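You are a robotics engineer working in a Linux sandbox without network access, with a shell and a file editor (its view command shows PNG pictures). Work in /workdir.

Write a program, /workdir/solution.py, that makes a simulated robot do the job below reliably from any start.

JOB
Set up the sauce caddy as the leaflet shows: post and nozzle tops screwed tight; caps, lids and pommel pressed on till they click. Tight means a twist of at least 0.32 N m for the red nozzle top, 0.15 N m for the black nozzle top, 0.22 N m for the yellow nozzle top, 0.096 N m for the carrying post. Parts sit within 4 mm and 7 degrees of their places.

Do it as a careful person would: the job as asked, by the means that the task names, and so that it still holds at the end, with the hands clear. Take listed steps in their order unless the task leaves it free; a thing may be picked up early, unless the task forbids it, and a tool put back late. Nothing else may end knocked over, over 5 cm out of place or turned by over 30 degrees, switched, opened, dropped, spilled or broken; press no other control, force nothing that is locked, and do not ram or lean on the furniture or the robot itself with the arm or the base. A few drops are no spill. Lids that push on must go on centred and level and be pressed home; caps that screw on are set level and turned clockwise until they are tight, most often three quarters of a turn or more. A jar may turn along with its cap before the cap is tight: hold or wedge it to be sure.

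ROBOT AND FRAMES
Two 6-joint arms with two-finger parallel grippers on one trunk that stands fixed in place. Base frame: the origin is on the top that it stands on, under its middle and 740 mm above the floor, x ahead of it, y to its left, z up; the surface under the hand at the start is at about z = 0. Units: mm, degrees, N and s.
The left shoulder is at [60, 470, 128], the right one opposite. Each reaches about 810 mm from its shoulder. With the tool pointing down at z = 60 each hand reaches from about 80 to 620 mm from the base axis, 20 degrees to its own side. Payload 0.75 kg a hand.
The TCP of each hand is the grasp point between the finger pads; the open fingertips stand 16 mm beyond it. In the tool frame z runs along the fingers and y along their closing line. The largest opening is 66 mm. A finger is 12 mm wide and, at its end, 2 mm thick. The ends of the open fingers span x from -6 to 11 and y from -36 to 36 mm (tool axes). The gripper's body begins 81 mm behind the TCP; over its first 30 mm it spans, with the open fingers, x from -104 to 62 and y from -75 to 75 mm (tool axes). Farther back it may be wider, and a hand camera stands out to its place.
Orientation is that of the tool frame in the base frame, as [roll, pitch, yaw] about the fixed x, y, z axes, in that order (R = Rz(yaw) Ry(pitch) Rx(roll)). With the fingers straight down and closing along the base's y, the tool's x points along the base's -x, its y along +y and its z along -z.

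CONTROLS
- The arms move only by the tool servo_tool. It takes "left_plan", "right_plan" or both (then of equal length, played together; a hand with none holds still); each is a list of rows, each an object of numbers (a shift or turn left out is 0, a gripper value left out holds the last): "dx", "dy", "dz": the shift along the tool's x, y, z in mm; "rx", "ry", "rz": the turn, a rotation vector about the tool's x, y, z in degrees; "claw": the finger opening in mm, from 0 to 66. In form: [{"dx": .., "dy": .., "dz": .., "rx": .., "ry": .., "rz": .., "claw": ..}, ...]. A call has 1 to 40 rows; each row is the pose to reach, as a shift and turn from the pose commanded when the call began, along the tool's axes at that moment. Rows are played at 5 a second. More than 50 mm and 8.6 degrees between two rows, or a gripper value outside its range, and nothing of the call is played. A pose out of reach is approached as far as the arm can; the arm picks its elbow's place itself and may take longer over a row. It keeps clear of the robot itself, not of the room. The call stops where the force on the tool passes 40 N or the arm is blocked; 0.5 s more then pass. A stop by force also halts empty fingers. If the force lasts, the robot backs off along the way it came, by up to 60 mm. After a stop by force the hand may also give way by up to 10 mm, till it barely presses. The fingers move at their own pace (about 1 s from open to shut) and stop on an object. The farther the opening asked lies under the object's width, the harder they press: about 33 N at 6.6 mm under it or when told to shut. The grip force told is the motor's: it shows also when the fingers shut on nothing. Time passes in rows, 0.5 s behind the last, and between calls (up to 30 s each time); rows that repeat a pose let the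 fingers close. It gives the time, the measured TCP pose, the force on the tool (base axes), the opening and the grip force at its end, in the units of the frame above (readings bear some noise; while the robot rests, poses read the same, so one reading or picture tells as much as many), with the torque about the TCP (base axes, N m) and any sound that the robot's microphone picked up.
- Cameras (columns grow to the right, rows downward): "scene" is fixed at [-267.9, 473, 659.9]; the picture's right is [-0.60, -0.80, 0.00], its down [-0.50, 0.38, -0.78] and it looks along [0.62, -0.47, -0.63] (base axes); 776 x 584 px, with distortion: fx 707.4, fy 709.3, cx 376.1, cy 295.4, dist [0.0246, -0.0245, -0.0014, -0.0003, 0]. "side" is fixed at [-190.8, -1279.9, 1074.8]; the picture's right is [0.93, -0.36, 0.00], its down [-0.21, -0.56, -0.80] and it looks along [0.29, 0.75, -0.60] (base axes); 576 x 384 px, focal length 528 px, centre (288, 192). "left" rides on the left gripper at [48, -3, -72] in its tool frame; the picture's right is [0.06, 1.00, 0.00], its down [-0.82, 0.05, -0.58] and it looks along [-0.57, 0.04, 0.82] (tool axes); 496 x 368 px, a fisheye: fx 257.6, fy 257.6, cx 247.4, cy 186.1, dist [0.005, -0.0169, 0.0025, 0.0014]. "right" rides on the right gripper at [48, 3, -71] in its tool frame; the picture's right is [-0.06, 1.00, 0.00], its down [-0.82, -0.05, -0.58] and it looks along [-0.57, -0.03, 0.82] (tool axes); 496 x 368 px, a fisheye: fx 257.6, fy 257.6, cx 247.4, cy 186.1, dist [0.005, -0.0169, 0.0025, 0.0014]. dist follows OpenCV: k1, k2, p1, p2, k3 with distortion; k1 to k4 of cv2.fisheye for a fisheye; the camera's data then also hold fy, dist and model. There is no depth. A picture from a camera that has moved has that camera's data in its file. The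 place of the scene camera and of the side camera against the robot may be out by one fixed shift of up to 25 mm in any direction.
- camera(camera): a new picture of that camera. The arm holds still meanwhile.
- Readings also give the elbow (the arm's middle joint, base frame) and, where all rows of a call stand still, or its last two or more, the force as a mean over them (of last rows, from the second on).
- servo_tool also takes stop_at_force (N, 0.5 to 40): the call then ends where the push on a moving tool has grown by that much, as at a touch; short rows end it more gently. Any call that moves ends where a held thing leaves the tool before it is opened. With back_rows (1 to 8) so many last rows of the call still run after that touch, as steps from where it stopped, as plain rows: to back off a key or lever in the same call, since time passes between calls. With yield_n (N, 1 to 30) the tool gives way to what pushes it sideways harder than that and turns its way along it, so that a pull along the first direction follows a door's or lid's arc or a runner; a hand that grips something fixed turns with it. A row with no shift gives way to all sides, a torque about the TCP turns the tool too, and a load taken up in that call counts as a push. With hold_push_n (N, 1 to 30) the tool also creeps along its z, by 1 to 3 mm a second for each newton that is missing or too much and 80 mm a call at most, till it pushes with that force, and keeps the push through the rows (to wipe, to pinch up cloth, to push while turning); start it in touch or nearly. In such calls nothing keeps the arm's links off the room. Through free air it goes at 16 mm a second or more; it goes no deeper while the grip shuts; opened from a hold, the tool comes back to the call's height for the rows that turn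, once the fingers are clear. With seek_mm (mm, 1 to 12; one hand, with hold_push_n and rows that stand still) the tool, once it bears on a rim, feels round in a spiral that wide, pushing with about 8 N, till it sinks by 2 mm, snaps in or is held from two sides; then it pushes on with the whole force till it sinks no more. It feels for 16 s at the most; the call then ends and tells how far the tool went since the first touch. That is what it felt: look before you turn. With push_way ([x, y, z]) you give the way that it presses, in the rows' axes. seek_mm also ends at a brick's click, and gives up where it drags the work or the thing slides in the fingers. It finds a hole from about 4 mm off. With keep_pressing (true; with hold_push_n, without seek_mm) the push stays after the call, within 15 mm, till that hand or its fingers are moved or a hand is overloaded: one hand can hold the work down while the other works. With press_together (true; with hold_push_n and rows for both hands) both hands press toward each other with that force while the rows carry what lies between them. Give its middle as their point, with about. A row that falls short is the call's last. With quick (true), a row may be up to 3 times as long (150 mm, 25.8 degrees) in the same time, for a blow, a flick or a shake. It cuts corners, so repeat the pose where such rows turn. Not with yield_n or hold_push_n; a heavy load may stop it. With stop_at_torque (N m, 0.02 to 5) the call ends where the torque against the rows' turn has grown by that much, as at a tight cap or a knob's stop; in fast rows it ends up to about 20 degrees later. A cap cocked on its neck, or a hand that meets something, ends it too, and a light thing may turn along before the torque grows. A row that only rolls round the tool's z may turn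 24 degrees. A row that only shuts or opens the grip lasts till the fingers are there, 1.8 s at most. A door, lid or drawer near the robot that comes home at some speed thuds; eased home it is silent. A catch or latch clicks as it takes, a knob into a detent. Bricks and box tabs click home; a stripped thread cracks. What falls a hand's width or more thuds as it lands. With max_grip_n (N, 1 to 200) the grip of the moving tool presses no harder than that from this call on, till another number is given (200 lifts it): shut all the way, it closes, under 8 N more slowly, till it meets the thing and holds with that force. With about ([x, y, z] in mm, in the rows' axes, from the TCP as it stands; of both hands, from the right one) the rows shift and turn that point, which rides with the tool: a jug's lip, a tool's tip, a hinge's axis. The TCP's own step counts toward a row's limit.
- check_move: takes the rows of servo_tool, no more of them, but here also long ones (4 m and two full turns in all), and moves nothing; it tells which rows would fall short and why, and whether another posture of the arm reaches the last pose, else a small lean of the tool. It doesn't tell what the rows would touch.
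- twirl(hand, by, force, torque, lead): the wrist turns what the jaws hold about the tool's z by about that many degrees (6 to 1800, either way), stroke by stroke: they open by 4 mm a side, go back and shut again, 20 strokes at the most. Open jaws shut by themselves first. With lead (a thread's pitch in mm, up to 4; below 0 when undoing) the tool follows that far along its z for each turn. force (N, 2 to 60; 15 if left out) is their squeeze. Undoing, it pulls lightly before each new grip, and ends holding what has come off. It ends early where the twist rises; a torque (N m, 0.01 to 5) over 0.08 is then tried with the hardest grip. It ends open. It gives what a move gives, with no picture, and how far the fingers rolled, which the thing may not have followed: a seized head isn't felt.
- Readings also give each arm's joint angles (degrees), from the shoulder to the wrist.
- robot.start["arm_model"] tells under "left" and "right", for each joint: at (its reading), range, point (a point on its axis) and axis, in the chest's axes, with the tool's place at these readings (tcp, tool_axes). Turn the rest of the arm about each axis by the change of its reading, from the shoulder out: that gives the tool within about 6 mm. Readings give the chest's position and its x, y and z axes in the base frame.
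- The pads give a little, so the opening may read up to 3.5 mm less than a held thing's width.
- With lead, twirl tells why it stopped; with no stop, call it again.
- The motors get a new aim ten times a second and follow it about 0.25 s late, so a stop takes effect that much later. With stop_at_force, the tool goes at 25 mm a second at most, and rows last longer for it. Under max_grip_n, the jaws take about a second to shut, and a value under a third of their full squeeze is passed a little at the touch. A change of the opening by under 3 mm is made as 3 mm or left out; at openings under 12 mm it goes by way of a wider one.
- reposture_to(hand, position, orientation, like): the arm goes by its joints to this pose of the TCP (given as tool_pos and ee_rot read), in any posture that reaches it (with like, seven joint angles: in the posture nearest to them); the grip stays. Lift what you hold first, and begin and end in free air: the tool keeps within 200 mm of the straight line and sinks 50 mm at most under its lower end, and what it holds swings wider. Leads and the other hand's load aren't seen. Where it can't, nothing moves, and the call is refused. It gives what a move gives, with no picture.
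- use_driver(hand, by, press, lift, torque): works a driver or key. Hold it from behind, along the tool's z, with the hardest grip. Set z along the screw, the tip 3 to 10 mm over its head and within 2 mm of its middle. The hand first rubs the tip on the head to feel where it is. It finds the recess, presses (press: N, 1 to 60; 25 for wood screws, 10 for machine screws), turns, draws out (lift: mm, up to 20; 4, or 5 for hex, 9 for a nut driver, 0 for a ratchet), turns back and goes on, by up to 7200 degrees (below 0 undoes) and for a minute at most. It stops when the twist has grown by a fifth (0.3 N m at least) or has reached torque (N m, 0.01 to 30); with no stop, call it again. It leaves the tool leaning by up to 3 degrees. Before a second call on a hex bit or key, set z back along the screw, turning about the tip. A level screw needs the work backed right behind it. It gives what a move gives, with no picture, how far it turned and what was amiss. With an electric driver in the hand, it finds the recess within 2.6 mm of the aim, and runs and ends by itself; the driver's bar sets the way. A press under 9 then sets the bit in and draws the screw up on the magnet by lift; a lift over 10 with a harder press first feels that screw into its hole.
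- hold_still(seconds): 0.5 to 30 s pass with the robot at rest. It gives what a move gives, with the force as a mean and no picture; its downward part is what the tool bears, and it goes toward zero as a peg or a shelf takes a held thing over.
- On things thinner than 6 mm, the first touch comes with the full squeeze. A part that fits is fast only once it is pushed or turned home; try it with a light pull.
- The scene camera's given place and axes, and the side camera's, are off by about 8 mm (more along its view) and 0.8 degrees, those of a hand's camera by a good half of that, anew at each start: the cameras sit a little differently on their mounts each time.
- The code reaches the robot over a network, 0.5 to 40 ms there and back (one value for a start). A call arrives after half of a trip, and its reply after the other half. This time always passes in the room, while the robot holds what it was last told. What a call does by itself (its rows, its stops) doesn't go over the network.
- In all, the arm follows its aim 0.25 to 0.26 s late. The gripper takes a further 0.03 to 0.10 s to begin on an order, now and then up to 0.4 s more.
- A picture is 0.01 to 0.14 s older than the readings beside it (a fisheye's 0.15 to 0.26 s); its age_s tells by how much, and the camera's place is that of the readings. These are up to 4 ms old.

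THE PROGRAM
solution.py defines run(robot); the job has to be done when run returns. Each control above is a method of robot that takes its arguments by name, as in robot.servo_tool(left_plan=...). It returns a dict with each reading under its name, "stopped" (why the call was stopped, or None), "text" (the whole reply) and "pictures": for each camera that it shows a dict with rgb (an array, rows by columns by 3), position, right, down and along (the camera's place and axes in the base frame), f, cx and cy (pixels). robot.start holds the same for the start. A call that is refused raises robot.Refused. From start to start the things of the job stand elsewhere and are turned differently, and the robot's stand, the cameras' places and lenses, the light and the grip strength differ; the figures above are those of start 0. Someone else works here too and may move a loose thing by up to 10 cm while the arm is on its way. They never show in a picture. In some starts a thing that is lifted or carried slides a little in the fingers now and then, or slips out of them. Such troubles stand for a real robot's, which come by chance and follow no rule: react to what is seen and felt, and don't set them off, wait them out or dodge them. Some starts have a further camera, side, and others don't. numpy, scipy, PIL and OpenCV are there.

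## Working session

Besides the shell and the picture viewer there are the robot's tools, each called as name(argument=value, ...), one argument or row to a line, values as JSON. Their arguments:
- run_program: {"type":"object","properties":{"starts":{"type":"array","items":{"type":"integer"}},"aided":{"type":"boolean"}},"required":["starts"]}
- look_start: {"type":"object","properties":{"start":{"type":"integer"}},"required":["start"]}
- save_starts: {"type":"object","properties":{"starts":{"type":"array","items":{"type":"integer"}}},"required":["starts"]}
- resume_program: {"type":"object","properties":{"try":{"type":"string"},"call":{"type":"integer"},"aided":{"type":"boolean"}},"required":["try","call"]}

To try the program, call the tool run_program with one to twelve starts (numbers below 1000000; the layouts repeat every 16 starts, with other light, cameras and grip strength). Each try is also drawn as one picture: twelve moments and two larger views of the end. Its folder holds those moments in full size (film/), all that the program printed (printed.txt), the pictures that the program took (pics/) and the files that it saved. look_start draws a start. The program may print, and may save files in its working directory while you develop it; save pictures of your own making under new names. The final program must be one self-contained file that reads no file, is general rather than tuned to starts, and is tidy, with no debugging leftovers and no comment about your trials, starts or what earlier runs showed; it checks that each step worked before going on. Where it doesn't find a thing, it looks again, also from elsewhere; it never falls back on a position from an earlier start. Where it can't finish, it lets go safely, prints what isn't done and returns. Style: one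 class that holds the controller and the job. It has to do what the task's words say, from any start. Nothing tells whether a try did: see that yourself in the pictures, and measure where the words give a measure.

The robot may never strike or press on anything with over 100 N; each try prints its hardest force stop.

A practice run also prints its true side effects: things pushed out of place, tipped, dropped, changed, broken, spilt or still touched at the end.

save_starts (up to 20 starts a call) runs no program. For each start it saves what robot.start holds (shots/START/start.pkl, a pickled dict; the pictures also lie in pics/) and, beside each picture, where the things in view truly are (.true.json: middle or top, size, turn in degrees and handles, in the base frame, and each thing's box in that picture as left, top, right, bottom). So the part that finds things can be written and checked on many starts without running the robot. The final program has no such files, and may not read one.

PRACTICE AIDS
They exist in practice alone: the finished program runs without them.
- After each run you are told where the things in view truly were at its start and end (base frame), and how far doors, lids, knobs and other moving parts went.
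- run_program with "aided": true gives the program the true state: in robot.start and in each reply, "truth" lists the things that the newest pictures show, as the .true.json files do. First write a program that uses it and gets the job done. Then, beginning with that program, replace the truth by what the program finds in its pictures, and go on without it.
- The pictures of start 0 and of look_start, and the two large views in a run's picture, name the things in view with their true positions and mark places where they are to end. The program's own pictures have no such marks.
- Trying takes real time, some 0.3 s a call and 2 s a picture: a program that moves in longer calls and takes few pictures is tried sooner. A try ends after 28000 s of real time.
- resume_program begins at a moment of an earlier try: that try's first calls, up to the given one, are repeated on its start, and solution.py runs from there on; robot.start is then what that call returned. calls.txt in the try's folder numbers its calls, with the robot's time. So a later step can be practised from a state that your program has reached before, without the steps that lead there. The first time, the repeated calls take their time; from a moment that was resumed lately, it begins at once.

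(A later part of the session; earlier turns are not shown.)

run_program(
  starts=[0,3,6,7,9,12,14,15],
  aided=true,
)

```text
start 0: the program ran to its end; ended at 1683 s after 1343 calls; force stops 3, the hardest at 43 N; side effects: none; picture: runs/037_start0/film.png
truly, at the start (base frame, mm): red squeeze bottle middle [328.0, 292.0, 66.0], turned -123.0 degrees; black squeeze bottle middle [392.0, 144.0, 66.0], turned 97.0 degrees; yellow squeeze bottle middle [133.0, 331.0, 57.0], turned -159.0 degrees; green relish pot middle [407.0, -275.0, 31.0], turned -90.0 degrees; relish spoon middle [427.0, 60.0, 60.0], turned -90.0 degrees; orange relish pot middle [212.0, -292.0, 31.0], turned -44.0 degrees; relish spoon middle [427.0, 10.0, 60.0], turned -90.0 degrees; blue relish pot middle [341.0, -260.0, 31.0], turned -5.0 degrees; relish spoon middle [427.0, -40.0, 60.0], turned -90.0 degrees; red nozzle top middle [407.0, 218.0, 31.0], turned -90.0 degrees; red tip cap middle [154.0, 141.0, 7.0], turned 59.0 degrees; black nozzle top middle [205.0, 224.0, 31.0], turned 33.0 degrees; black tip cap middle [398.0, 368.0, 7.0], turned -128.0 degrees; yellow nozzle top middle [317.0, 218.0, 31.0], turned -90.0 degrees; yellow tip cap middle [362.0, 375.0, 7.0], turned 38.0 degrees; green pot lid middle [219.0, -373.0, 15.0], turned -177.0 degrees
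truly, at the end (base frame, mm): red squeeze bottle middle [345.0, 32.0, 72.0], turned 30.0 degrees; black squeeze bottle middle [345.0, -47.0, 72.0], turned 54.0 degrees; yellow squeeze bottle middle [346.0, -127.0, 72.0], turned -2.0 degrees; green relish pot middle [245.0, 31.0, 37.0], turned -44.0 degrees; relish spoon middle [350.0, -204.0, 66.0], turned -91.0 degrees; orange relish pot middle [245.0, -47.0, 37.0], turned -37.0 degrees; relish spoon middle [295.0, -205.0, 66.0], turned -79.0 degrees; blue relish pot middle [245.0, -128.0, 37.0], turned 69.0 degrees; relish spoon middle [240.0, -205.0, 66.0], turned -89.0 degrees; red nozzle top middle [345.0, 32.0, 138.0], turned 89.0 degrees; red tip cap middle [345.0, 32.0, 156.0], turned -135.0 degrees; black nozzle top middle [345.0, -47.0, 143.0], turned -115.0 degrees; black tip cap middle [127.0, 76.0, 9.0], turned 116.0 degrees; yellow nozzle top middle [346.0, -127.0, 138.0], turned 39.0 degrees; yellow tip cap middle [346.0, -127.0, 156.0], turned 74.0 degrees; green pot lid middle [245.0, 31.0, 56.0], turned -131.0 degrees

start 3: the program ran to its end; ended at 1362 s after 1002 calls; force stops 6, the hardest at 51 N; side effects: none; picture: runs/037_start3/film.png
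truly, at the start (base frame, mm): red squeeze bottle middle [338.0, 280.0, 66.0], turned -161.0 degrees; black squeeze bottle middle [411.0, 390.0, 57.0], turned 178.0 degrees; yellow squeeze bottle middle [171.0, 373.0, 57.0], turned 17.0 degrees; green relish pot middle [438.0, -296.0, 31.0], turned -137.0 degrees; relish spoon middle [427.0, 60.0, 60.0], turned -90.0 degrees; orange relish pot middle [230.0, -250.0, 31.0], turned -111.0 degrees; relish spoon middle [427.0, 10.0, 60.0], turned -90.0 degrees; blue relish pot middle [304.0, -305.0, 31.0], turned 79.0 degrees; relish spoon middle [427.0, -40.0, 60.0], turned -90.0 degrees; red nozzle top middle [407.0, 218.0, 31.0], turned -90.0 degrees; red tip cap middle [199.0, 141.0, 16.0], turned -91.0 degrees; black nozzle top middle [132.0, 224.0, 22.0], turned 100.0 degrees; black tip cap middle [419.0, 109.0, 16.0], turned -55.0 degrees; yellow nozzle top middle [349.0, 384.0, 22.0], turned -96.0 degrees; yellow tip cap middle [400.0, -21.0, 16.0], turned 20.0 degrees; green pot lid middle [212.0, -388.0, 15.0], turned -62.0 degrees
truly, at the end (base frame, mm): red squeeze bottle middle [325.0, 68.0, 72.0], turned -1.0 degrees; black squeeze bottle middle [327.0, -11.0, 72.0], turned -60.0 degrees; yellow squeeze bottle middle [327.0, -92.0, 72.0], turned -154.0 degrees; green relish pot middle [225.0, 65.0, 37.0], turned -89.0 degrees; relish spoon middle [334.0, -169.0, 66.0], turned -94.0 degrees; orange relish pot middle [226.0, -12.0, 37.0], turned -81.0 degrees; relish spoon middle [278.0, -169.0, 66.0], turned -91.0 degrees; blue relish pot middle [227.0, -95.0, 37.0], turned 109.0 degrees; relish spoon middle [223.0, -170.0, 66.0], turned -89.0 degrees; red nozzle top middle [325.0, 68.0, 138.0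], turned 69.0 degrees; red tip cap middle [325.0, 68.0, 156.0], turned 101.0 degrees; black nozzle top middle [327.0, -11.0, 138.0], turned -89.0 degrees; black tip cap middle [327.0, -11.0, 156.0], turned 60.0 degrees; yellow nozzle top middle [327.0, -92.0, 138.0], turned -11.0 degrees; yellow tip cap middle [327.0, -92.0, 156.0], turned -124.0 degrees; green pot lid middle [225.0, 65.0, 56.0], turned 147.0 degrees

start 6: the program ran to its end; ended at 646 s after 444 calls; force stops 2, the hardest at 40 N; side effects: none; picture: runs/037_start6/film.png
truly, at the start (base frame, mm): red squeeze bottle middle [464.0, 210.0, 66.0], turned -161.0 degrees; black squeeze bottle middle [443.0, 389.0, 57.0], turned 23.0 degrees; yellow squeeze bottle middle [168.0, 360.0, 57.0], turned -119.0 degrees; green relish pot middle [449.0, -280.0, 31.0], turned 158.0 degrees; relish spoon middle [477.0, 60.0, 60.0], turned -90.0 degrees; orange relish pot middle [277.0, -275.0, 31.0], turned -90.0 degrees; relish spoon middle [477.0, 10.0, 60.0], turned -90.0 degrees; blue relish pot middle [367.0, -275.0, 31.0], turned -90.0 degrees; relish spoon middle [477.0, -40.0, 60.0], turned -90.0 degrees; red nozzle top middle [455.0, 285.0, 31.0], turned -124.0 degrees; red tip cap middle [247.0, 138.0, 16.0], turned 36.0 degrees; black nozzle top middle [265.0, 373.0, 22.0], turned 116.0 degrees; black tip cap middle [436.0, 18.0, 16.0], turned -103.0 degrees; yellow nozzle top middle [390.0, 235.0, 31.0], turned -96.0 degrees; yellow tip cap middle [482.0, 113.0, 16.0], turned 134.0 degrees; green pot lid middle [198.0, -424.0, 6.0], turned -3.0 degrees
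truly, at the end (base frame, mm): red squeeze bottle middle [375.0, 64.0, 72.0], turned -176.0 degrees; black squeeze bottle middle [377.0, -17.0, 72.0], turned -51.0 degrees; yellow squeeze bottle middle [375.0, -96.0, 72.0], turned 13.0 degrees; green relish pot middle [449.0, -280.0, 31.0], turned 158.0 degrees; relish spoon middle [477.0, 60.0, 60.0], turned -90.0 degrees; orange relish pot middle [277.0, -275.0, 31.0], turned -90.0 degrees; relish spoon middle [477.0, 10.0, 60.0], turned -90.0 degrees; blue relish pot middle [367.0, -275.0, 31.0], turned -90.0 degrees; relish spoon middle [477.0, -40.0, 60.0], turned -90.0 degrees; red nozzle top middle [455.0, 285.0, 31.0], turned -124.0 degrees; red tip cap middle [133.0, -151.0, 9.0], turned 143.0 degrees; black nozzle top middle [377.0, -17.0, 144.0], turned 116.0 degrees; black tip cap middle [148.0, 161.0, 9.0], turned -58.0 degrees; yellow nozzle top middle [375.0, -96.0, 138.0], turned 18.0 degrees; yellow tip cap middle [163.0, -62.0, 9.0], turned 98.0 degrees; green pot lid middle [198.0, -424.0, 6.0], turned -3.0 degrees
  r = _umath_linalg.det(a, signature=signature)

start 7: the program ran to its end; ended at 1027 s after 718 calls; force stops 2, the hardest at 45 N; side effects: none; picture: runs/037_start7/film.png
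truly, at the start (base frame, mm): red squeeze bottle middle [291.0, 338.0, 66.0], turned -91.0 degrees; black squeeze bottle middle [425.0, 443.0, 57.0], turned -120.0 degrees; yellow squeeze bottle middle [78.0, 249.0, 57.0], turned 150.0 degrees; green relish pot middle [357.0, -225.0, 31.0], turned -90.0 degrees; relish spoon middle [377.0, 110.0, 60.0], turned -90.0 degrees; orange relish pot middle [164.0, -204.0, 31.0], turned -143.0 degrees; relish spoon middle [377.0, 60.0, 60.0], turned -90.0 degrees; blue relish pot middle [267.0, -225.0, 31.0], turned -90.0 degrees; relish spoon middle [377.0, 10.0, 60.0], turned -90.0 degrees; red nozzle top middle [330.0, 221.0, 31.0], turned 174.0 degrees; red tip cap middle [115.0, 153.0, 9.0], turned -133.0 degrees; black nozzle top middle [182.0, 422.0, 22.0], turned -93.0 degrees; black tip cap middle [290.0, 289.0, 16.0], turned 125.0 degrees; yellow nozzle top middle [364.0, 327.0, 31.0], turned -114.0 degrees; yellow tip cap middle [404.0, 375.0, 16.0], turned 152.0 degrees; green pot lid middle [-36.0, -303.0, 6.0], turned -173.0 degrees
truly, at the end (base frame, mm): red squeeze bottle middle [278.0, 116.0, 72.0], turned 59.0 degrees; black squeeze bottle middle [277.0, 37.0, 72.0], turned 150.0 degrees; yellow squeeze bottle middle [278.0, -44.0, 72.0], turned -30.0 degrees; green relish pot middle [176.0, 114.0, 37.0], turned -45.0 degrees; relish spoon middle [283.0, -120.0, 66.0], turned -86.0 degrees; orange relish pot middle [177.0, 35.0, 37.0], turned -129.0 degrees; relish spoon middle [228.0, -121.0, 66.0], turned -90.0 degrees; blue relish pot middle [178.0, -46.0, 37.0], turned -73.0 degrees; relish spoon middle [173.0, -121.0, 66.0], turned -89.0 degrees; red nozzle top middle [278.0, 116.0, 138.0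], turned -20.0 degrees; red tip cap middle [278.0, 116.0, 156.0], turned -36.0 degrees; black nozzle top middle [277.0, 37.0, 138.0], turned -63.0 degrees; black tip cap middle [277.0, 37.0, 156.0], turned 127.0 degrees; yellow nozzle top middle [278.0, -44.0, 138.0], turned 165.0 degrees; yellow tip cap middle [278.0, -44.0, 156.0], turned 82.0 degrees; green pot lid middle [176.0, 114.0, 56.0], turned -44.0 degrees

start 9: the program ran to its end; ended at 1801 s after 1127 calls; force stops 3, the hardest at 54 N; side effects: none; picture: runs/037_start9/film.png
truly, at the start (base frame, mm): red squeeze bottle middle [408.0, 342.0, 66.0], turned 178.0 degrees; black squeeze bottle middle [434.0, 445.0, 57.0], turned -15.0 degrees; yellow squeeze bottle middle [89.0, 269.0, 57.0], turned 154.0 degrees; green relish pot middle [407.0, -225.0, 31.0], turned -90.0 degrees; relish spoon middle [427.0, 110.0, 60.0], turned -90.0 degrees; orange relish pot middle [227.0, -225.0, 31.0], turned -90.0 degrees; relish spoon middle [427.0, 60.0, 60.0], turned -90.0 degrees; blue relish pot middle [323.0, -244.0, 31.0], turned 83.0 degrees; relish spoon middle [427.0, 10.0, 60.0], turned -90.0 degrees; red nozzle top middle [401.0, 205.0, 31.0], turned -17.0 degrees; red tip cap middle [146.0, 223.0, 7.0], turned -85.0 degrees; black nozzle top middle [224.0, 286.0, 31.0], turned -91.0 degrees; black tip cap middle [323.0, 411.0, 7.0], turned -5.0 degrees; yellow nozzle top middle [329.0, 221.0, 31.0], turned -97.0 degrees; yellow tip cap middle [453.0, 178.0, 16.0], turned 174.0 degrees; green pot lid middle [225.0, -313.0, 15.0], turned 52.0 degrees
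truly, at the end (base frame, mm): red squeeze bottle middle [328.0, 113.0, 72.0], turned -31.0 degrees; black squeeze bottle middle [325.0, 36.0, 72.0], turned 149.0 degrees; yellow squeeze bottle middle [325.0, -44.0, 72.0], turned -32.0 degrees; green relish pot middle [227.0, 113.0, 37.0], turned -59.0 degrees; relish spoon middle [64.0, -92.0, 4.0], turned -102.0 degrees; orange relish pot middle [227.0, 33.0, 37.0], turned -86.0 degrees; relish spoon middle [275.0, -123.0, 66.0], turned -90.0 degrees; blue relish pot middle [224.0, -46.0, 37.0], turned 158.0 degrees; relish spoon middle [220.0, -122.0, 66.0], turned -87.0 degrees; red nozzle top middle [328.0, 113.0, 138.0], turned 148.0 degrees; red tip cap middle [328.0, 113.0, 156.0], turned 128.0 degrees; black nozzle top middle [325.0, 36.0, 138.0], turned 83.0 degrees; black tip cap middle [325.0, 36.0, 156.0], turned 134.0 degrees; yellow nozzle top middle [325.0, -44.0, 138.0], turned 16.0 degrees; yellow tip cap middle [325.0, -44.0, 156.0], turned 125.0 degrees; green pot lid middle [227.0, 113.0, 56.0], turned 96.0 degrees

start 12: the program ran to its end; ended at 2271 s after 1351 calls; force stops 0; side effects: none; picture: runs/037_start12/film.png
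truly, at the start (base frame, mm): red squeeze bottle middle [520.0, 445.0, 57.0], turned -170.0 degrees; black squeeze bottle middle [436.0, 441.0, 57.0], turned 146.0 degrees; yellow squeeze bottle middle [165.0, 248.0, 57.0], turned -111.0 degrees; green relish pot middle [457.0, -225.0, 31.0], turned -90.0 degrees; relish spoon middle [477.0, 110.0, 60.0], turned -90.0 degrees; orange relish pot middle [277.0, -225.0, 31.0], turned -90.0 degrees; relish spoon middle [477.0, 60.0, 60.0], turned -90.0 degrees; blue relish pot middle [367.0, -225.0, 31.0], turned -90.0 degrees; relish spoon middle [477.0, 10.0, 60.0], turned -90.0 degrees; red nozzle top middle [371.0, 324.0, 31.0], turned 96.0 degrees; red tip cap middle [203.0, 192.0, 7.0], turned 80.0 degrees; black nozzle top middle [167.0, 357.0, 22.0], turned -174.0 degrees; black tip cap middle [410.0, 190.0, 16.0], turned 5.0 degrees; yellow nozzle top middle [390.0, 264.0, 31.0], turned -3.0 degrees; yellow tip cap middle [365.0, 424.0, 7.0], turned 75.0 degrees; green pot lid middle [122.0, -330.0, 6.0], turned 32.0 degrees
truly, at the end (base frame, mm): red squeeze bottle middle [377.0, 113.0, 72.0], turned -30.0 degrees; black squeeze bottle middle [376.0, 34.0, 72.0], turned -30.0 degrees; yellow squeeze bottle middle [375.0, -45.0, 72.0], turned 63.0 degrees; green relish pot middle [276.0, 114.0, 37.0], turned -64.0 degrees; relish spoon middle [185.0, 37.0, 4.0], turned 151.0 degrees; orange relish pot middle [275.0, 35.0, 37.0], turned 13.0 degrees; relish spoon middle [140.0, -57.0, 4.0], turned 159.0 degrees; blue relish pot middle [276.0, -46.0, 37.0], turned -60.0 degrees; relish spoon middle [308.0, -73.0, 19.0], turned 166.0 degrees; red nozzle top middle [377.0, 113.0, 138.0], turned -87.0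 degrees; red tip cap middle [377.0, 113.0, 156.0], turned 61.0 degrees; black nozzle top middle [376.0, 34.0, 138.0], turned 113.0 degrees; black tip cap middle [376.0, 34.0, 156.0], turned 124.0 degrees; yellow nozzle top middle [375.0, -45.0, 138.0], turned -91.0 degrees; yellow tip cap middle [375.0, -45.0, 156.0], turned 49.0 degrees; green pot lid middle [276.0, 114.0, 56.0], turned 166.0 degrees

start 14: the program ran to its end; ended at 1849 s after 1188 calls; force stops 5, the hardest at 41 N; side effects: none; picture: runs/037_start14/film.png
truly, at the start (base frame, mm): red squeeze bottle middle [414.0, 217.0, 66.0], turned 127.0 degrees; black squeeze bottle middle [453.0, 428.0, 57.0], turned 37.0 degrees; yellow squeeze bottle middle [232.0, 272.0, 66.0], turned -94.0 degrees; green relish pot middle [437.0, -223.0, 31.0], turned 125.0 degrees; relish spoon middle [427.0, 110.0, 60.0], turned -90.0 degrees; orange relish pot middle [215.0, -291.0, 31.0], turned 82.0 degrees; relish spoon middle [427.0, 60.0, 60.0], turned -90.0 degrees; blue relish pot middle [351.0, -234.0, 31.0], turned -152.0 degrees; relish spoon middle [427.0, 10.0, 60.0], turned -90.0 degrees; red nozzle top middle [428.0, 338.0, 31.0], turned -129.0 degrees; red tip cap middle [193.0, 216.0, 16.0], turned 105.0 degrees; black nozzle top middle [60.0, 296.0, 22.0], turned -117.0 degrees; black tip cap middle [326.0, 443.0, 7.0], turned -121.0 degrees; yellow nozzle top middle [317.0, 268.0, 31.0], turned -90.0 degrees; yellow tip cap middle [341.0, 179.0, 16.0], turned 53.0 degrees; green pot lid middle [257.0, -453.0, 6.0], turned -77.0 degrees
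truly, at the end (base frame, mm): red squeeze bottle middle [327.0, 115.0, 72.0], turned -61.0 degrees; black squeeze bottle middle [325.0, 35.0, 72.0], turned -127.0 degrees; yellow squeeze bottle middle [326.0, -43.0, 72.0], turned 58.0 degrees; green relish pot middle [225.0, 116.0, 37.0], turned 171.0 degrees; relish spoon middle [71.0, 65.0, 4.0], turned 69.0 degrees; orange relish pot middle [226.0, 34.0, 37.0], turned 99.0 degrees; relish spoon middle [277.0, -121.0, 66.0], turned -91.0 degrees; blue relish pot middle [226.0, -46.0, 37.0], turned -137.0 degrees; relish spoon middle [222.0, -121.0, 66.0], turned -88.0 degrees; red nozzle top middle [327.0, 115.0, 138.0], turned 29.0 degrees; red tip cap middle [327.0, 115.0, 156.0], turned 126.0 degrees; black nozzle top middle [325.0, 35.0, 138.0], turned 19.0 degrees; black tip cap middle [325.0, 35.0, 156.0], turned 125.0 degrees; yellow nozzle top middle [326.0, -43.0, 138.0], turned 8.0 degrees; yellow tip cap middle [326.0, -43.0, 156.0], turned -178.0 degrees; green pot lid middle [225.0, 116.0, 56.0], turned 74.0 degrees

start 15: the program ran to its end; ended at 1192 s after 887 calls; force stops 3, the hardest at 48 N; side effects: none; picture: runs/037_start15/film.png
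truly, at the start (base frame, mm): red squeeze bottle middle [388.0, 270.0, 66.0], turned 125.0 degrees; black squeeze bottle middle [264.0, 439.0, 57.0], turned 99.0 degrees; yellow squeeze bottle middle [182.0, 295.0, 66.0], turned 161.0 degrees; green relish pot middle [357.0, -225.0, 31.0], turned -90.0 degrees; relish spoon middle [377.0, 110.0, 60.0], turned -90.0 degrees; orange relish pot middle [162.0, -226.0, 31.0], turned -109.0 degrees; relish spoon middle [377.0, 60.0, 60.0], turned -90.0 degrees; blue relish pot middle [285.0, -203.0, 31.0], turned -36.0 degrees; relish spoon middle [377.0, 10.0, 60.0], turned -90.0 degrees; red nozzle top middle [364.0, 358.0, 31.0], turned -95.0 degrees; red tip cap middle [172.0, 220.0, 16.0], turned 126.0 degrees; black nozzle top middle [93.0, 335.0, 22.0], turned -147.0 degrees; black tip cap middle [335.0, 143.0, 16.0], turned 40.0 degrees; yellow nozzle top middle [272.0, 242.0, 31.0], turned -33.0 degrees; yellow tip cap middle [369.0, 156.0, 16.0], turned 171.0 degrees; green pot lid middle [177.0, -325.0, 15.0], turned -90.0 degrees
truly, at the end (base frame, mm): red squeeze bottle middle [276.0, 114.0, 72.0], turned -91.0 degrees; black squeeze bottle middle [276.0, 34.0, 72.0], turned -8.0 degrees; yellow squeeze bottle middle [276.0, -46.0, 72.0], turned -32.0 degrees; green relish pot middle [177.0, 114.0, 37.0], turned -45.0 degrees; relish spoon middle [281.0, -122.0, 66.0], turned -90.0 degrees; orange relish pot middle [176.0, 33.0, 37.0], turned -91.0 degrees; relish spoon middle [226.0, -124.0, 66.0], turned -92.0 degrees; blue relish pot middle [177.0, -47.0, 37.0], turned -21.0 degrees; relish spoon middle [171.0, -123.0, 66.0], turned -90.0 degrees; red nozzle top middle [276.0, 114.0, 138.0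], turned 41.0 degrees; red tip cap middle [276.0, 114.0, 156.0], turned -141.0 degrees; black nozzle top middle [276.0, 34.0, 138.0], turned -132.0 degrees; black tip cap middle [276.0, 34.0, 156.0], turned -82.0 degrees; yellow nozzle top middle [276.0, -46.0, 138.0], turned -77.0 degrees; yellow tip cap middle [276.0, -46.0, 156.0], turned 179.0 degrees; green pot lid middle [177.0, 114.0, 56.0], turned -136.0 degrees
```

```bash
cd /workdir; cp -r src tmp/src_037; for s in 0 3 6 7 9 12 14 15; do echo "=== $s"; grep -nE "^[a-z]+( [a-z]+)?: |LEFT OVER|Error|STOP|stopped|Stopped" runs/037_start$s/out.txt | cut -c1-230 | head -50; done
```

```text
=== 0
51:   [76 servo_tool] stopped in row 1 (left hand): the force on the tool passed its limit at 40 N (the readings are from after the stop); the commanded pose is now the measured one
53:black cap: the fingers missed the black cap
74:   [105 servo_tool] stopped in row 1 (left hand): the force on the tool passed its limit at 40 N (the readings are from after the stop); the commanded pose is now the measured one
82:red cap: the red cap is not where it was
93:   [130 servo_tool] stopped in row 1 (left hand): the force on the tool passed its limit at 43 N (the readings are from after the stop); the commanded pose is now the measured one
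108:   [187 servo_tool] stopped in row 25 (right hand): the torque grew by the amount asked; the commanded pose is now the measured one
211:black nozzle: the black nozzle does not go in
246:black nozzle: the black nozzle does not go in
281:black nozzle: the black nozzle does not go in
316:black nozzle: the black nozzle does not go in
351:black nozzle: the black nozzle does not go in
386:black nozzle: the black nozzle does not go in
577:black nozzle: the black nozzle is not between the fingers
583:black nozzle: the black nozzle is nowhere to be seen
591:black nozzle: there is no way to take the black nozzle
599:black nozzle: there is no way to take the black nozzle
607:black nozzle: there is no way to take the black nozzle
615:black nozzle: there is no way to take the black nozzle
616:LEFT OVER ['black nozzle', 'black cap'] plate <[1.  0.5 0. ] z[ 0.   0.  57.3]> 0.22
=== 3
37:   [54 servo_tool] stopped in row 1 (right hand): the force on the tool passed its limit at 41 N (the readings are from after the stop); the commanded pose is now the measured one
42:yellow cap: the yellow cap is not where it was
53:   [96 servo_tool] stopped in row 1 (right hand): the force on the tool passed its limit at 40 N (the readings are from after the stop); the commanded pose is now the measured one
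55:   [101 servo_tool] stopped in row 1 (right hand): the force on the tool passed its limit at 51 N (the readings are from after the stop); the commanded pose is now the measured one
57:yellow cap: the fingers missed the yellow cap
60:   [102 servo_tool] stopped in row 1 (right hand): the force on the tool passed its limit at 42 N (the readings are from after the stop); the commanded pose is now the measured one
90:   [150 servo_tool] stopped in row 1 (left hand): the force on the tool passed its limit at 41 N (the readings are from after the stop); the commanded pose is now the measured one
91:   [152 servo_tool] stopped in row 1 (left hand): the force on the tool passed its limit at 49 N (the readings are from after the stop); the commanded pose is now the measured one
93:black cap: the fingers missed the black cap
140:   [272 servo_tool] stopped in row 9 (right hand): the torque grew by the amount asked; the commanded pose is now the measured one
360:green lid: the green lid does not go in
470:LEFT OVER [] plate <[0.1 2.9 0. ] z[ 0.   0.  57.3]> 0.85
=== 6
59:   [86 servo_tool] stopped in row 1 (left hand): the force on the tool passed its limit at 40 N (the readings are from after the stop); the commanded pose is now the measured one
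61:black cap: the fingers missed the black cap
73:   [104 servo_tool] stopped in row 1 (left hand): the force on the tool passed its limit at 40 N (the readings are from after the stop); the commanded pose is now the measured one
75:black cap: the fingers missed the black cap
105:   [182 servo_tool] stopped in row 25 (right hand): the torque grew by the amount asked; the commanded pose is now the measured one
213:  !reach_round black nozzle LinAlgError('SVD did not converge') [444]
214:!mount black nozzle LinAlgError('SVD did not converge') [444]
220:    guard(c,lambda:print('LEFT OVER',c.work(),'plate',short(c.plate),heading_(c.plate)))
260:    raise LinAlgError("SVD did not converge")
261:numpy.linalg.LinAlgError: SVD did not converge
=== 7
25:yellow cap: the yellow cap is not where it was
33:yellow cap: the yellow cap is not where it was
56:   [93 servo_tool] stopped in row 25 (right hand): the torque grew by the amount asked; the commanded pose is now the measured one
104:   [146 servo_tool] stopped in row 1 (left hand): the force on the tool passed its limit at 45 N (the readings are from after the stop); the commanded pose is now the measured one
106:red cap: the fingers missed the red cap
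109:   [148 servo_tool] stopped in row 2 (left hand): the force on the tool passed its limit at 40 N (the readings are from after the stop); the commanded pose is now the measured one
154:   [287 servo_tool] stopped in row 15 (left hand): the torque grew by the amount asked; the commanded pose is now the measured one
391:LEFT OVER [] plate <[0.4 2.  0. ] z[ 0.   0.  57.3]> 0.53
=== 9
27:black cap: the black cap is not where it was
35:black cap: the black cap is not where it was
76:   [161 servo_tool] stopped in row 7 (left hand): the torque grew by the amount asked; the commanded pose is now the measured one
96:   [194 servo_tool] stopped in row 1 (left hand): the force on the tool passed its limit at 54 N (the readings are from after the stop); the commanded pose is now the measured one
97:   [195 servo_tool] stopped in row 1 (left hand): the force on the tool passed its limit at 47 N (the readings are from after the stop); the commanded pose is now the measured one
98:   [196 servo_tool] stopped in row 1 (left hand): the force on the tool passed its limit at 46 N (the readings are from after the stop); the commanded pose is now the measured one
227:yellow cap: there is no way to take the yellow cap
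444:third spoon: the third spoon does not go in
453:third spoon: the third spoon is nowhere to be seen
458:third spoon: the third spoon is nowhere to be seen
463:third spoon: the third spoon is nowhere to be seen
468:third spoon: the third spoon is nowhere to be seen
473:third spoon: the third spoon is nowhere to be seen
493:third spoon: the third spoon is nowhere to be seen
498:third spoon: the third spoon is nowhere to be seen
503:third spoon: the third spoon is nowhere to be seen
508:third spoon: the third spoon is nowhere to be seen
513:third spoon: the third spoon is nowhere to be seen
518:third spoon: the third spoon is nowhere to be seen
519:LEFT OVER ['third spoon'] plate <[-1.2 -0.8  0. ] z[ 0.   0.  57.3]> -0.15
=== 12
78:   [165 servo_tool] stopped in row 3 (right hand): the torque grew by the amount asked; the commanded pose is now the measured one
159:yellow nozzle: the yellow nozzle does not go in
179:   [399 servo_tool] stopped in row 25 (right hand): the torque grew by the amount asked; the commanded pose is now the measured one
200:   [475 servo_tool] stopped in row 25 (left hand): the torque grew by the amount asked; the commanded pose is now the measured one
211:red nozzle: the red nozzle is not where it was
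384:second spoon: the fingers missed the second spoon
389:second spoon: the second spoon is nowhere to be seen
394:second spoon: the second spoon is nowhere to be seen
399:second spoon: the second spoon is nowhere to be seen
404:second spoon: the second spoon is nowhere to be seen
409:second spoon: the second spoon is nowhere to be seen
424:third spoon: the fingers missed the third spoon
429:third spoon: the third spoon is nowhere to be seen
434:third spoon: the third spoon is nowhere to be seen
439:third spoon: the third spoon is nowhere to be seen
444:third spoon: the third spoon is nowhere to be seen
449:third spoon: the third spoon is nowhere to be seen
472:second spoon: the second spoon is nowhere to be seen
477:second spoon: the second spoon is nowhere to be seen
482:second spoon: the second spoon is nowhere to be seen
487:second spoon: the second spoon is nowhere to be seen
492:second spoon: the second spoon is nowhere to be seen
497:second spoon: the second spoon is nowhere to be seen
502:third spoon: the third spoon is nowhere to be seen
507:third spoon: the third spoon is nowhere to be seen
512:third spoon: the third spoon is nowhere to be seen
517:third spoon: the third spoon is nowhere to be seen
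522:third spoon: the third spoon is nowhere to be seen
527:third spoon: the third spoon is nowhere to be seen
528:LEFT OVER ['second spoon', 'third spoon'] plate <[-0.8  0.2  0. ] z[ 0.   0.  57.3]> -0.11
=== 14
44:black cap: the black cap is not where it was
66:   [124 servo_tool] stopped in row 7 (right hand): the torque grew by the amount asked; the commanded pose is now the measured one
198:   [442 servo_tool] stopped in row 4 (right hand): the force on the tool passed its limit at 40 N (the readings are from after the stop); the commanded pose is now the measured one
199:   [443 servo_tool] stopped in row 1 (right hand): the force on the tool passed its limit at 40 N (the readings are from after the stop); the commanded pose is now the measured one
200:   [444 servo_tool] stopped in row 1 (right hand): the force on the tool passed its limit at 40 N (the readings are from after the stop); the commanded pose is now the measured one
202:   [447 servo_tool] stopped in row 1 (right hand): the force on the tool passed its limit at 41 N (the readings are from after the stop); the commanded pose is now the measured one
203:   [449 servo_tool] stopped in row 1 (right hand): the force on the tool passed its limit at 40 N (the readings are from after the stop); the commanded pose is now the measured one
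209:yellow cap: the yellow cap is not where it was
357:green lid: the green lid does not go in
453:third spoon: the fingers missed the third spoon
458:third spoon: the third spoon is nowhere to be seen
463:third spoon: the third spoon is nowhere to be seen
468:third spoon: the third spoon is nowhere to be seen
473:third spoon: the third spoon is nowhere to be seen
478:third spoon: the third spoon is nowhere to be seen
499:third spoon: the third spoon is nowhere to be seen
504:third spoon: the third spoon is nowhere to be seen
509:third spoon: the third spoon is nowhere to be seen
514:third spoon: the third spoon is nowhere to be seen
519:third spoon: the third spoon is nowhere to be seen
524:third spoon: the third spoon is nowhere to be seen
525:LEFT OVER ['third spoon'] plate <[-1.6  0.2  0. ] z[ 0.   0.  57.3]> 0.14
=== 15
38:   [54 servo_tool] stopped in row 1 (left hand): the force on the tool passed its limit at 40 N (the readings are from after the stop); the commanded pose is now the measured one
40:   [57 servo_tool] stopped in row 1 (left hand): the force on the tool passed its limit at 48 N (the readings are from after the stop); the commanded pose is now the measured one
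41:   [58 servo_tool] stopped in row 1 (left hand): the force on the tool passed its limit at 41 N (the readings are from after the stop); the commanded pose is now the measured one
108:   [220 servo_tool] stopped in row 4 (right hand): the torque grew by the amount asked; the commanded pose is now the measured one
180:   [400 servo_tool] stopped in row 25 (right hand): the torque grew by the amount asked; the commanded pose is now the measured one
198:   [466 servo_tool] stopped in row 16 (left hand): the torque grew by the amount asked; the commanded pose is now the measured one
404:LEFT OVER [] plate <[-0.5 -0.6  0. ] z[ 0.   0.  57.3]> 0.01
```

View /workdir/runs/037_start7/film.png

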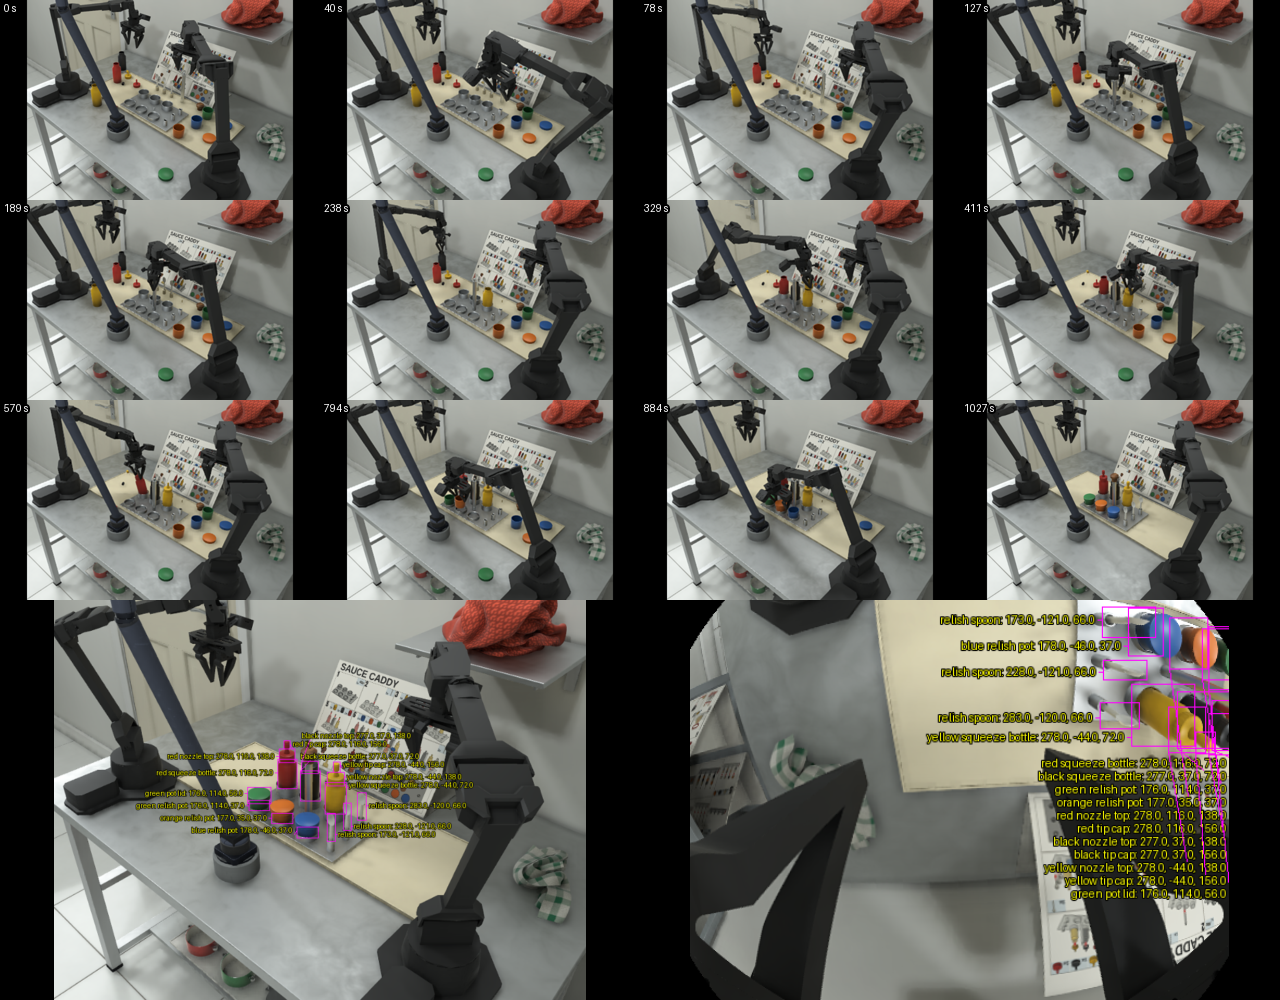

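```bash
cd /workdir; sed -n 1,100p runs/037_start0/out.txt | cut -c1-200; cat dev/y1.py; cat dev/t20.py
```

```text
MARK survey call 28 t=45.6
   post <[150. -55.   9.] z[ 0.   0.  57.3]>
   yellow bottle <[-144.4  386.    -0. ] z[ 0.   0.  57.3]>
   black bottle <[114.8 199.    8.9] z[-0.   0.  57.3]>
   red bottle <[ 51.3 346.7   9. ] z[-0.  -0.  57.3]>
   yellow nozzle <[ 40.2 272.7   9. ] z[ 0.  -0.  57.3]>
   black nozzle <[-72.2 278.8   9. ] z[-0.  -0.  57.3]>
   red nozzle <[130.5 272.5   9. ] z[-0.   0.  57.3]>
   yellow cap <[ 85.  429.1  -0. ] z[ 0.  -0.  57.3]>
   black cap <[127.1 414.1   7. ] z[-41.2  39.8  -0. ]>
   red cap <[-123.3  196.2    0. ] z[-0.  -0.  57.3]>
   green pot <[ 131.  -219.6    9. ] z[-0.   0.  57.3]>
   orange pot <[ -64.6 -236.8    9. ] z[-0.  -0.  57.3]>
   blue pot <[  64.9 -204.8    9. ] z[-0.   0.  57.3]>
   green lid <[ -57.9 -318.     8.9] z[-0.  -0.  57.3]>
   orange lid <[  22.7 -326.4    8.9] z[ 0.  -0.  57.3]>
   blue lid <[ 142.  -288.3    9. ] z[ 0.  -0.  57.3]>
   first spoon <[150.  15.   9.] z[ 0.   0.  57.3]>
   second spoon <[150.  65.   9.] z[ 0.   0.  57.3]>
   third spoon <[150. 115.   9.] z[ 0.   0.  57.3]>
   pommel <[ 132.5 -100.9    8.9] z[ 0.   0.  57.3]>
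  refit yellow cap -> False 0.91 <[ 76.8 424.4   7. ] z[45.3 35.   0. ]> [30]
  refit yellow cap -> False 0.92 <[ 92.  435.1   7. ] z[-45.6 -34.7   0. ]> [32]
inspect yellow cap -> None <[ 92.  435.1   7. ] z[-45.6 -34.7   0. ]> [32]
righting yellow cap -> {cost=20.41 hand=left grip=<[-8.3 -6.4  9. ] z[45.3 35.  -0. ]> gap=36.00 goal=<[-171.7  253.8    7. ] z[-49.6 -28.6   0. ]>}  [32]
>take yellow cap {cost=20.41 hand=left grip=<[-8.3 -6.4  9. ] z[45.3 35.  -0. ]> gap=36.00 goal=<[-171.7  253.8    7. ] z[-49.6 -28.6   0. ]>} [32] t=53.5
  refit yellow cap -> True 0.90 <[ 92.2 435.5   7. ] z[-45.2 -35.2  -0. ]> [34]
  refit yellow cap -> True 0.85 <[ 90.3 434.3   6.9] z[-45.1 -35.3   0. ]> [36]
take yellow cap -> True  [39]
  check_hold left -> 0.91 <[-11.4   0.1  11.5] z[57.3 -0.  -0.1]> [41]
  refit yellow cap -> True 0.93 <[-171.8  256.6    7. ] z[-49.5 -28.9  -0. ]> [45]
set_down left -> None  [45]
inspect yellow cap -> None <[-171.8  256.6    7. ] z[-49.5 -28.9  -0. ]> [45]
righting yellow cap -> {cost=11.46 hand=left grip=<[-8.   0.  16.3] z[ 41.9  -0.  -39.1]> gap=36.00 goal=<[-164.8  -79.7    1.2] z[-2.6 -9.6 56.4]>}  [45]
>take yellow cap {cost=11.46 hand=left grip=<[-8.   0.  16.3] z[ 41.9  -0.  -39.1]> gap=36.00 goal=<[-164.8  -79.7    1.2] z[-2.6 -9.6 56.4]>} [45] t=71.5
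  refit yellow cap -> True 0.94 <[-171.5  256.9    6.9] z[-49.9 -28.1   0. ]> [47]
  refit yellow cap -> True 0.77 <[-174.5  256.2    6.9] z[-48.1 -31.1   0. ]> [49]
take yellow cap -> True  [54]
  check_hold left -> 0.86 <[-5.7  0.2 18. ] z[ 41.9  -0.  -39.1]> [56]
  refit yellow cap -> True 0.90 <[-164.3  -80.9   -0. ] z[ 0.   0.  57.3]> [60]
set_down left -> None  [60]
inspect yellow cap -> None <[-164.3  -80.9   -0. ] z[ 0.   0.  57.3]> [60]
  refit black cap -> False 0.75 <[117.1 415.8   7. ] z[36.9 43.9  0. ]> [62]
  refit black cap -> True 0.91 <[115.8 416.3   7. ] z[35.3 45.1 -0. ]> [64]
  refit black cap -> True 0.90 <[117.1 417.5   7. ] z[35.7 44.8  0. ]> [66]
inspect black cap -> None <[117.1 417.5   7. ] z[35.7 44.8  0. ]> [66]
righting black cap -> {cost=11.87 hand=left grip=<[-8.   0.  16.3] z[ 41.9  -0.  -39.1]> gap=36.00 goal=<[-150.8  131.2    1.2] z[ 7.  -7.  56.4]>}  [66]
>take black cap {cost=11.87 hand=left grip=<[-8.   0.  16.3] z[ 41.9  -0.  -39.1]> gap=36.00 goal=<[-150.8  131.2    1.2] z[ 7.  -7.  56.4]>} [66] t=109.3
  refit black cap -> True 0.66 <[116.7 416.7   7. ] z[35.4 45.1 -0. ]> [68]
  refit black cap -> True 0.66 <[119.7 417.1   7. ] z[26. 51.  0.]> [72]
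   [76 servo_tool] stopped in row 1 (left hand): the force on the tool passed its limit at 40 N (the readings are from after the stop); the commanded pose is now the measured one
!take black cap Trouble('the fingers missed the black cap') [76]
black cap: the fingers missed the black cap
>recover black cap [76] t=117.9
MARK trouble76 call 76 t=117.9
  find black cap -> None <[122.6 422.2   0. ] z[-0.   0.  57.3]> [80]
recover black cap -> None  [80]
  refit black cap -> False 0.93 <[126.1 428.5   7. ] z[-28.6 -49.6   0. ]> [82]
  refit black cap -> True 0.88 <[126.1 427.4   7. ] z[-28.6 -49.6   0. ]> [84]
  refit black cap -> False 0.76 <[117.5 413.7   7. ] z[29.1 49.4  0. ]> [86]
inspect black cap -> None <[117.5 413.7   7. ] z[29.1 49.4  0. ]> [86]
righting black cap -> {cost=13.92 hand=left grip=<[ 4.   6.9 16.3] z[-20.9 -36.3 -39.1]> gap=36.00 goal=<[-151.   131.1    1.2] z[ 7.  -7.  56.4]>}  [86]
>take black cap {cost=13.92 hand=left grip=<[ 4.   6.9 16.3] z[-20.9 -36.3 -39.1]> gap=36.00 goal=<[-151.   131.1    1.2] z[ 7.  -7.  56.4]>} [86] t=137.4
  refit black cap -> False 0.60 <[122.2 420.2   0. ] z[ 0.   0.  57.3]> [88]
take black cap -> False  [88]
  refit black cap -> False 0.87 <[126.2 428.6   7. ] z[-28.2 -49.9   0. ]> [90]
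  refit black cap -> True 0.88 <[126.  427.5   7. ] z[-28.5 -49.7   0. ]> [93]
  refit black cap -> False 0.75 <[117.8 413.4   7. ] z[28.5 49.7  0. ]> [95]
inspect black cap -> None <[117.8 413.4   7. ] z[28.5 49.7  0. ]> [95]
righting black cap -> {cost=11.78 hand=left grip=<[-3.9 -7.  16.3] z[ 20.3  36.7 -39.1]> gap=36.00 goal=<[-151.1  131.     1.2] z[ 7.  -7.  56.4]>}  [95]
>take black cap {cost=11.78 hand=left grip=<[-3.9 -7.  16.3] z[ 20.3  36.7 -39.1]> gap=36.00 goal=<[-151.1  131.     1.2] z[ 7.  -7.  56.4]>} [95] t=157.7
  refit black cap -> True 0.57 <[117.7 412.8   7. ] z[27.2 50.4  0. ]> [97]
  refit black cap -> True 0.61 <[120.6 413.7   7. ] z[18.3 54.3  0. ]> [101]
   [105 servo_tool] stopped in row 1 (left hand): the force on the tool passed its limit at 40 N (the readings are from after the stop); the commanded pose is now the measured one
take black cap -> True  [106]
  check_hold left -> 0.79 <[-8.6 -0.  20.9] z[ 41.7  -0.  -39.3]> [109]
  refit black cap -> True 0.91 <[-150.  131.    0.] z[ 0.  -0.  57.3]> [113]
set_down left -> None  [113]
inspect black cap -> None <[-150.  131.    0.] z[ 0.  -0.  57.3]> [113]
  !refit red cap Trouble('the red cap is not where it was') [115]
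!inspect red cap Trouble('the red cap is not where it was') [115]
red cap: the red cap is not where it was
>recover red cap [115] t=182.5
MARK trouble115 call 115 t=182.5
  find red cap -> None <[-142.6  260.8    7. ] z[53.8 19.7 -0. ]> [119]
recover red cap -> None  [119]
  refit red cap -> False 0.94 <[-127.2  267.3    6.9] z[-52.4 -23.2   0. ]> [121]
inspect red cap -> None <[-127.2  267.3    6.9] z[-52.4 -23.2   0. ]> [121]
righting red cap -> {cost=12.36 hand=left grip=<[-8.   0.  16.3] z[ 41.9  -0.  -39.1]> gap=36.00 goal=<[-149.6  -18.4    1.2] z[-2.6 -9.6 56.4]>}  [121]
>take red cap {cost=12.36 hand=left grip=<[-8.   0.  16.3] z[ 41.9  -0.  -39.1]> gap=36.00 goal=<[-149.6  -18.4    1.2] z[-2.6 -9.6 56.4]>} [121] t=194.0
  refit red cap -> True 0.89 <[-126.1  267.5    6.9] z[-52.2 -23.5   0. ]> [123]
  refit red cap -> True 0.84 <[-127.2  267.3    6.9] z[-51.4 -25.3   0. ]> [127]
   [130 servo_tool] stopped in row 1 (left hand): the force on the tool passed its limit at 43 N (the readings are from after the stop); the commanded pose is now the measured one
take red cap -> True  [132]
  check_hold left -> 0.88 <[-6.  -0.1 20. ] z[ 41.8   0.  -39.2]> [135]
  refit red cap -> True 0.89 <[-150.8  -20.4   -0. ] z[ 0.   0.  57.3]> [139]
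set_down left -> None  [139]
inspect red cap -> None <[-150.8  -20.4   -0. ] z[ 0.   0.  57.3]> [139]
>mount post [139] t=213.2
  >take post {cost=2.99 hand=right grip=<[  0.4  -0.4 118.5] z[  0.    0.  -57.3]> gap=40.00 goal=<[-0.  0. 18.] z[ 0.   0.  57.3]>} [139] t=213.2
from ck import *
D=pickle.load(open(f'/workdir/runs/{sys.argv[1]}/log.pkl','rb'))
a,b=int(sys.argv[2]),int(sys.argv[3])
for e in D['log']:
    if a<=e['n']<=b and e['name']!='camera':
        r=e['r'];k=e['k']
        h='left' if 'left_plan' in k or k.get('hand')=='left' else 'right'
        p=k.get(h+'_plan',[{}])
        print(e['n'],e['name'],h[0],len(p),{x:round(y,1) for x,y in p[-1].items()},{x:y for x,y in k.items() if 'plan' not in x},'q',r[h+'_joint angles'],'gap',r[h+'_finger_gap'],'F',r[h+'_force'],'M',r[h+'_moment'],r['clock'])
from ck import *
run=sys.argv[1];words=sys.argv[2].split(',');ns=[int(a) for a in sys.argv[3:]]
D=pickle.load(open(f'/workdir/runs/{run}/log.pkl','rb'))
S=np.array([*STUD[int(run.split('start')[1])%16][:2],0])
for e in D['log']:
    if e['name']=='camera' and (e['n'] in ns or not ns):
        print(e['n'],[(t['name'][:14],(np.array(t['centre'])-S).round(1).tolist(),t['yaw'],t['tilt']) for t in e['r'].get('truth',[]) if any(w in t['name'] for w in words)])
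```

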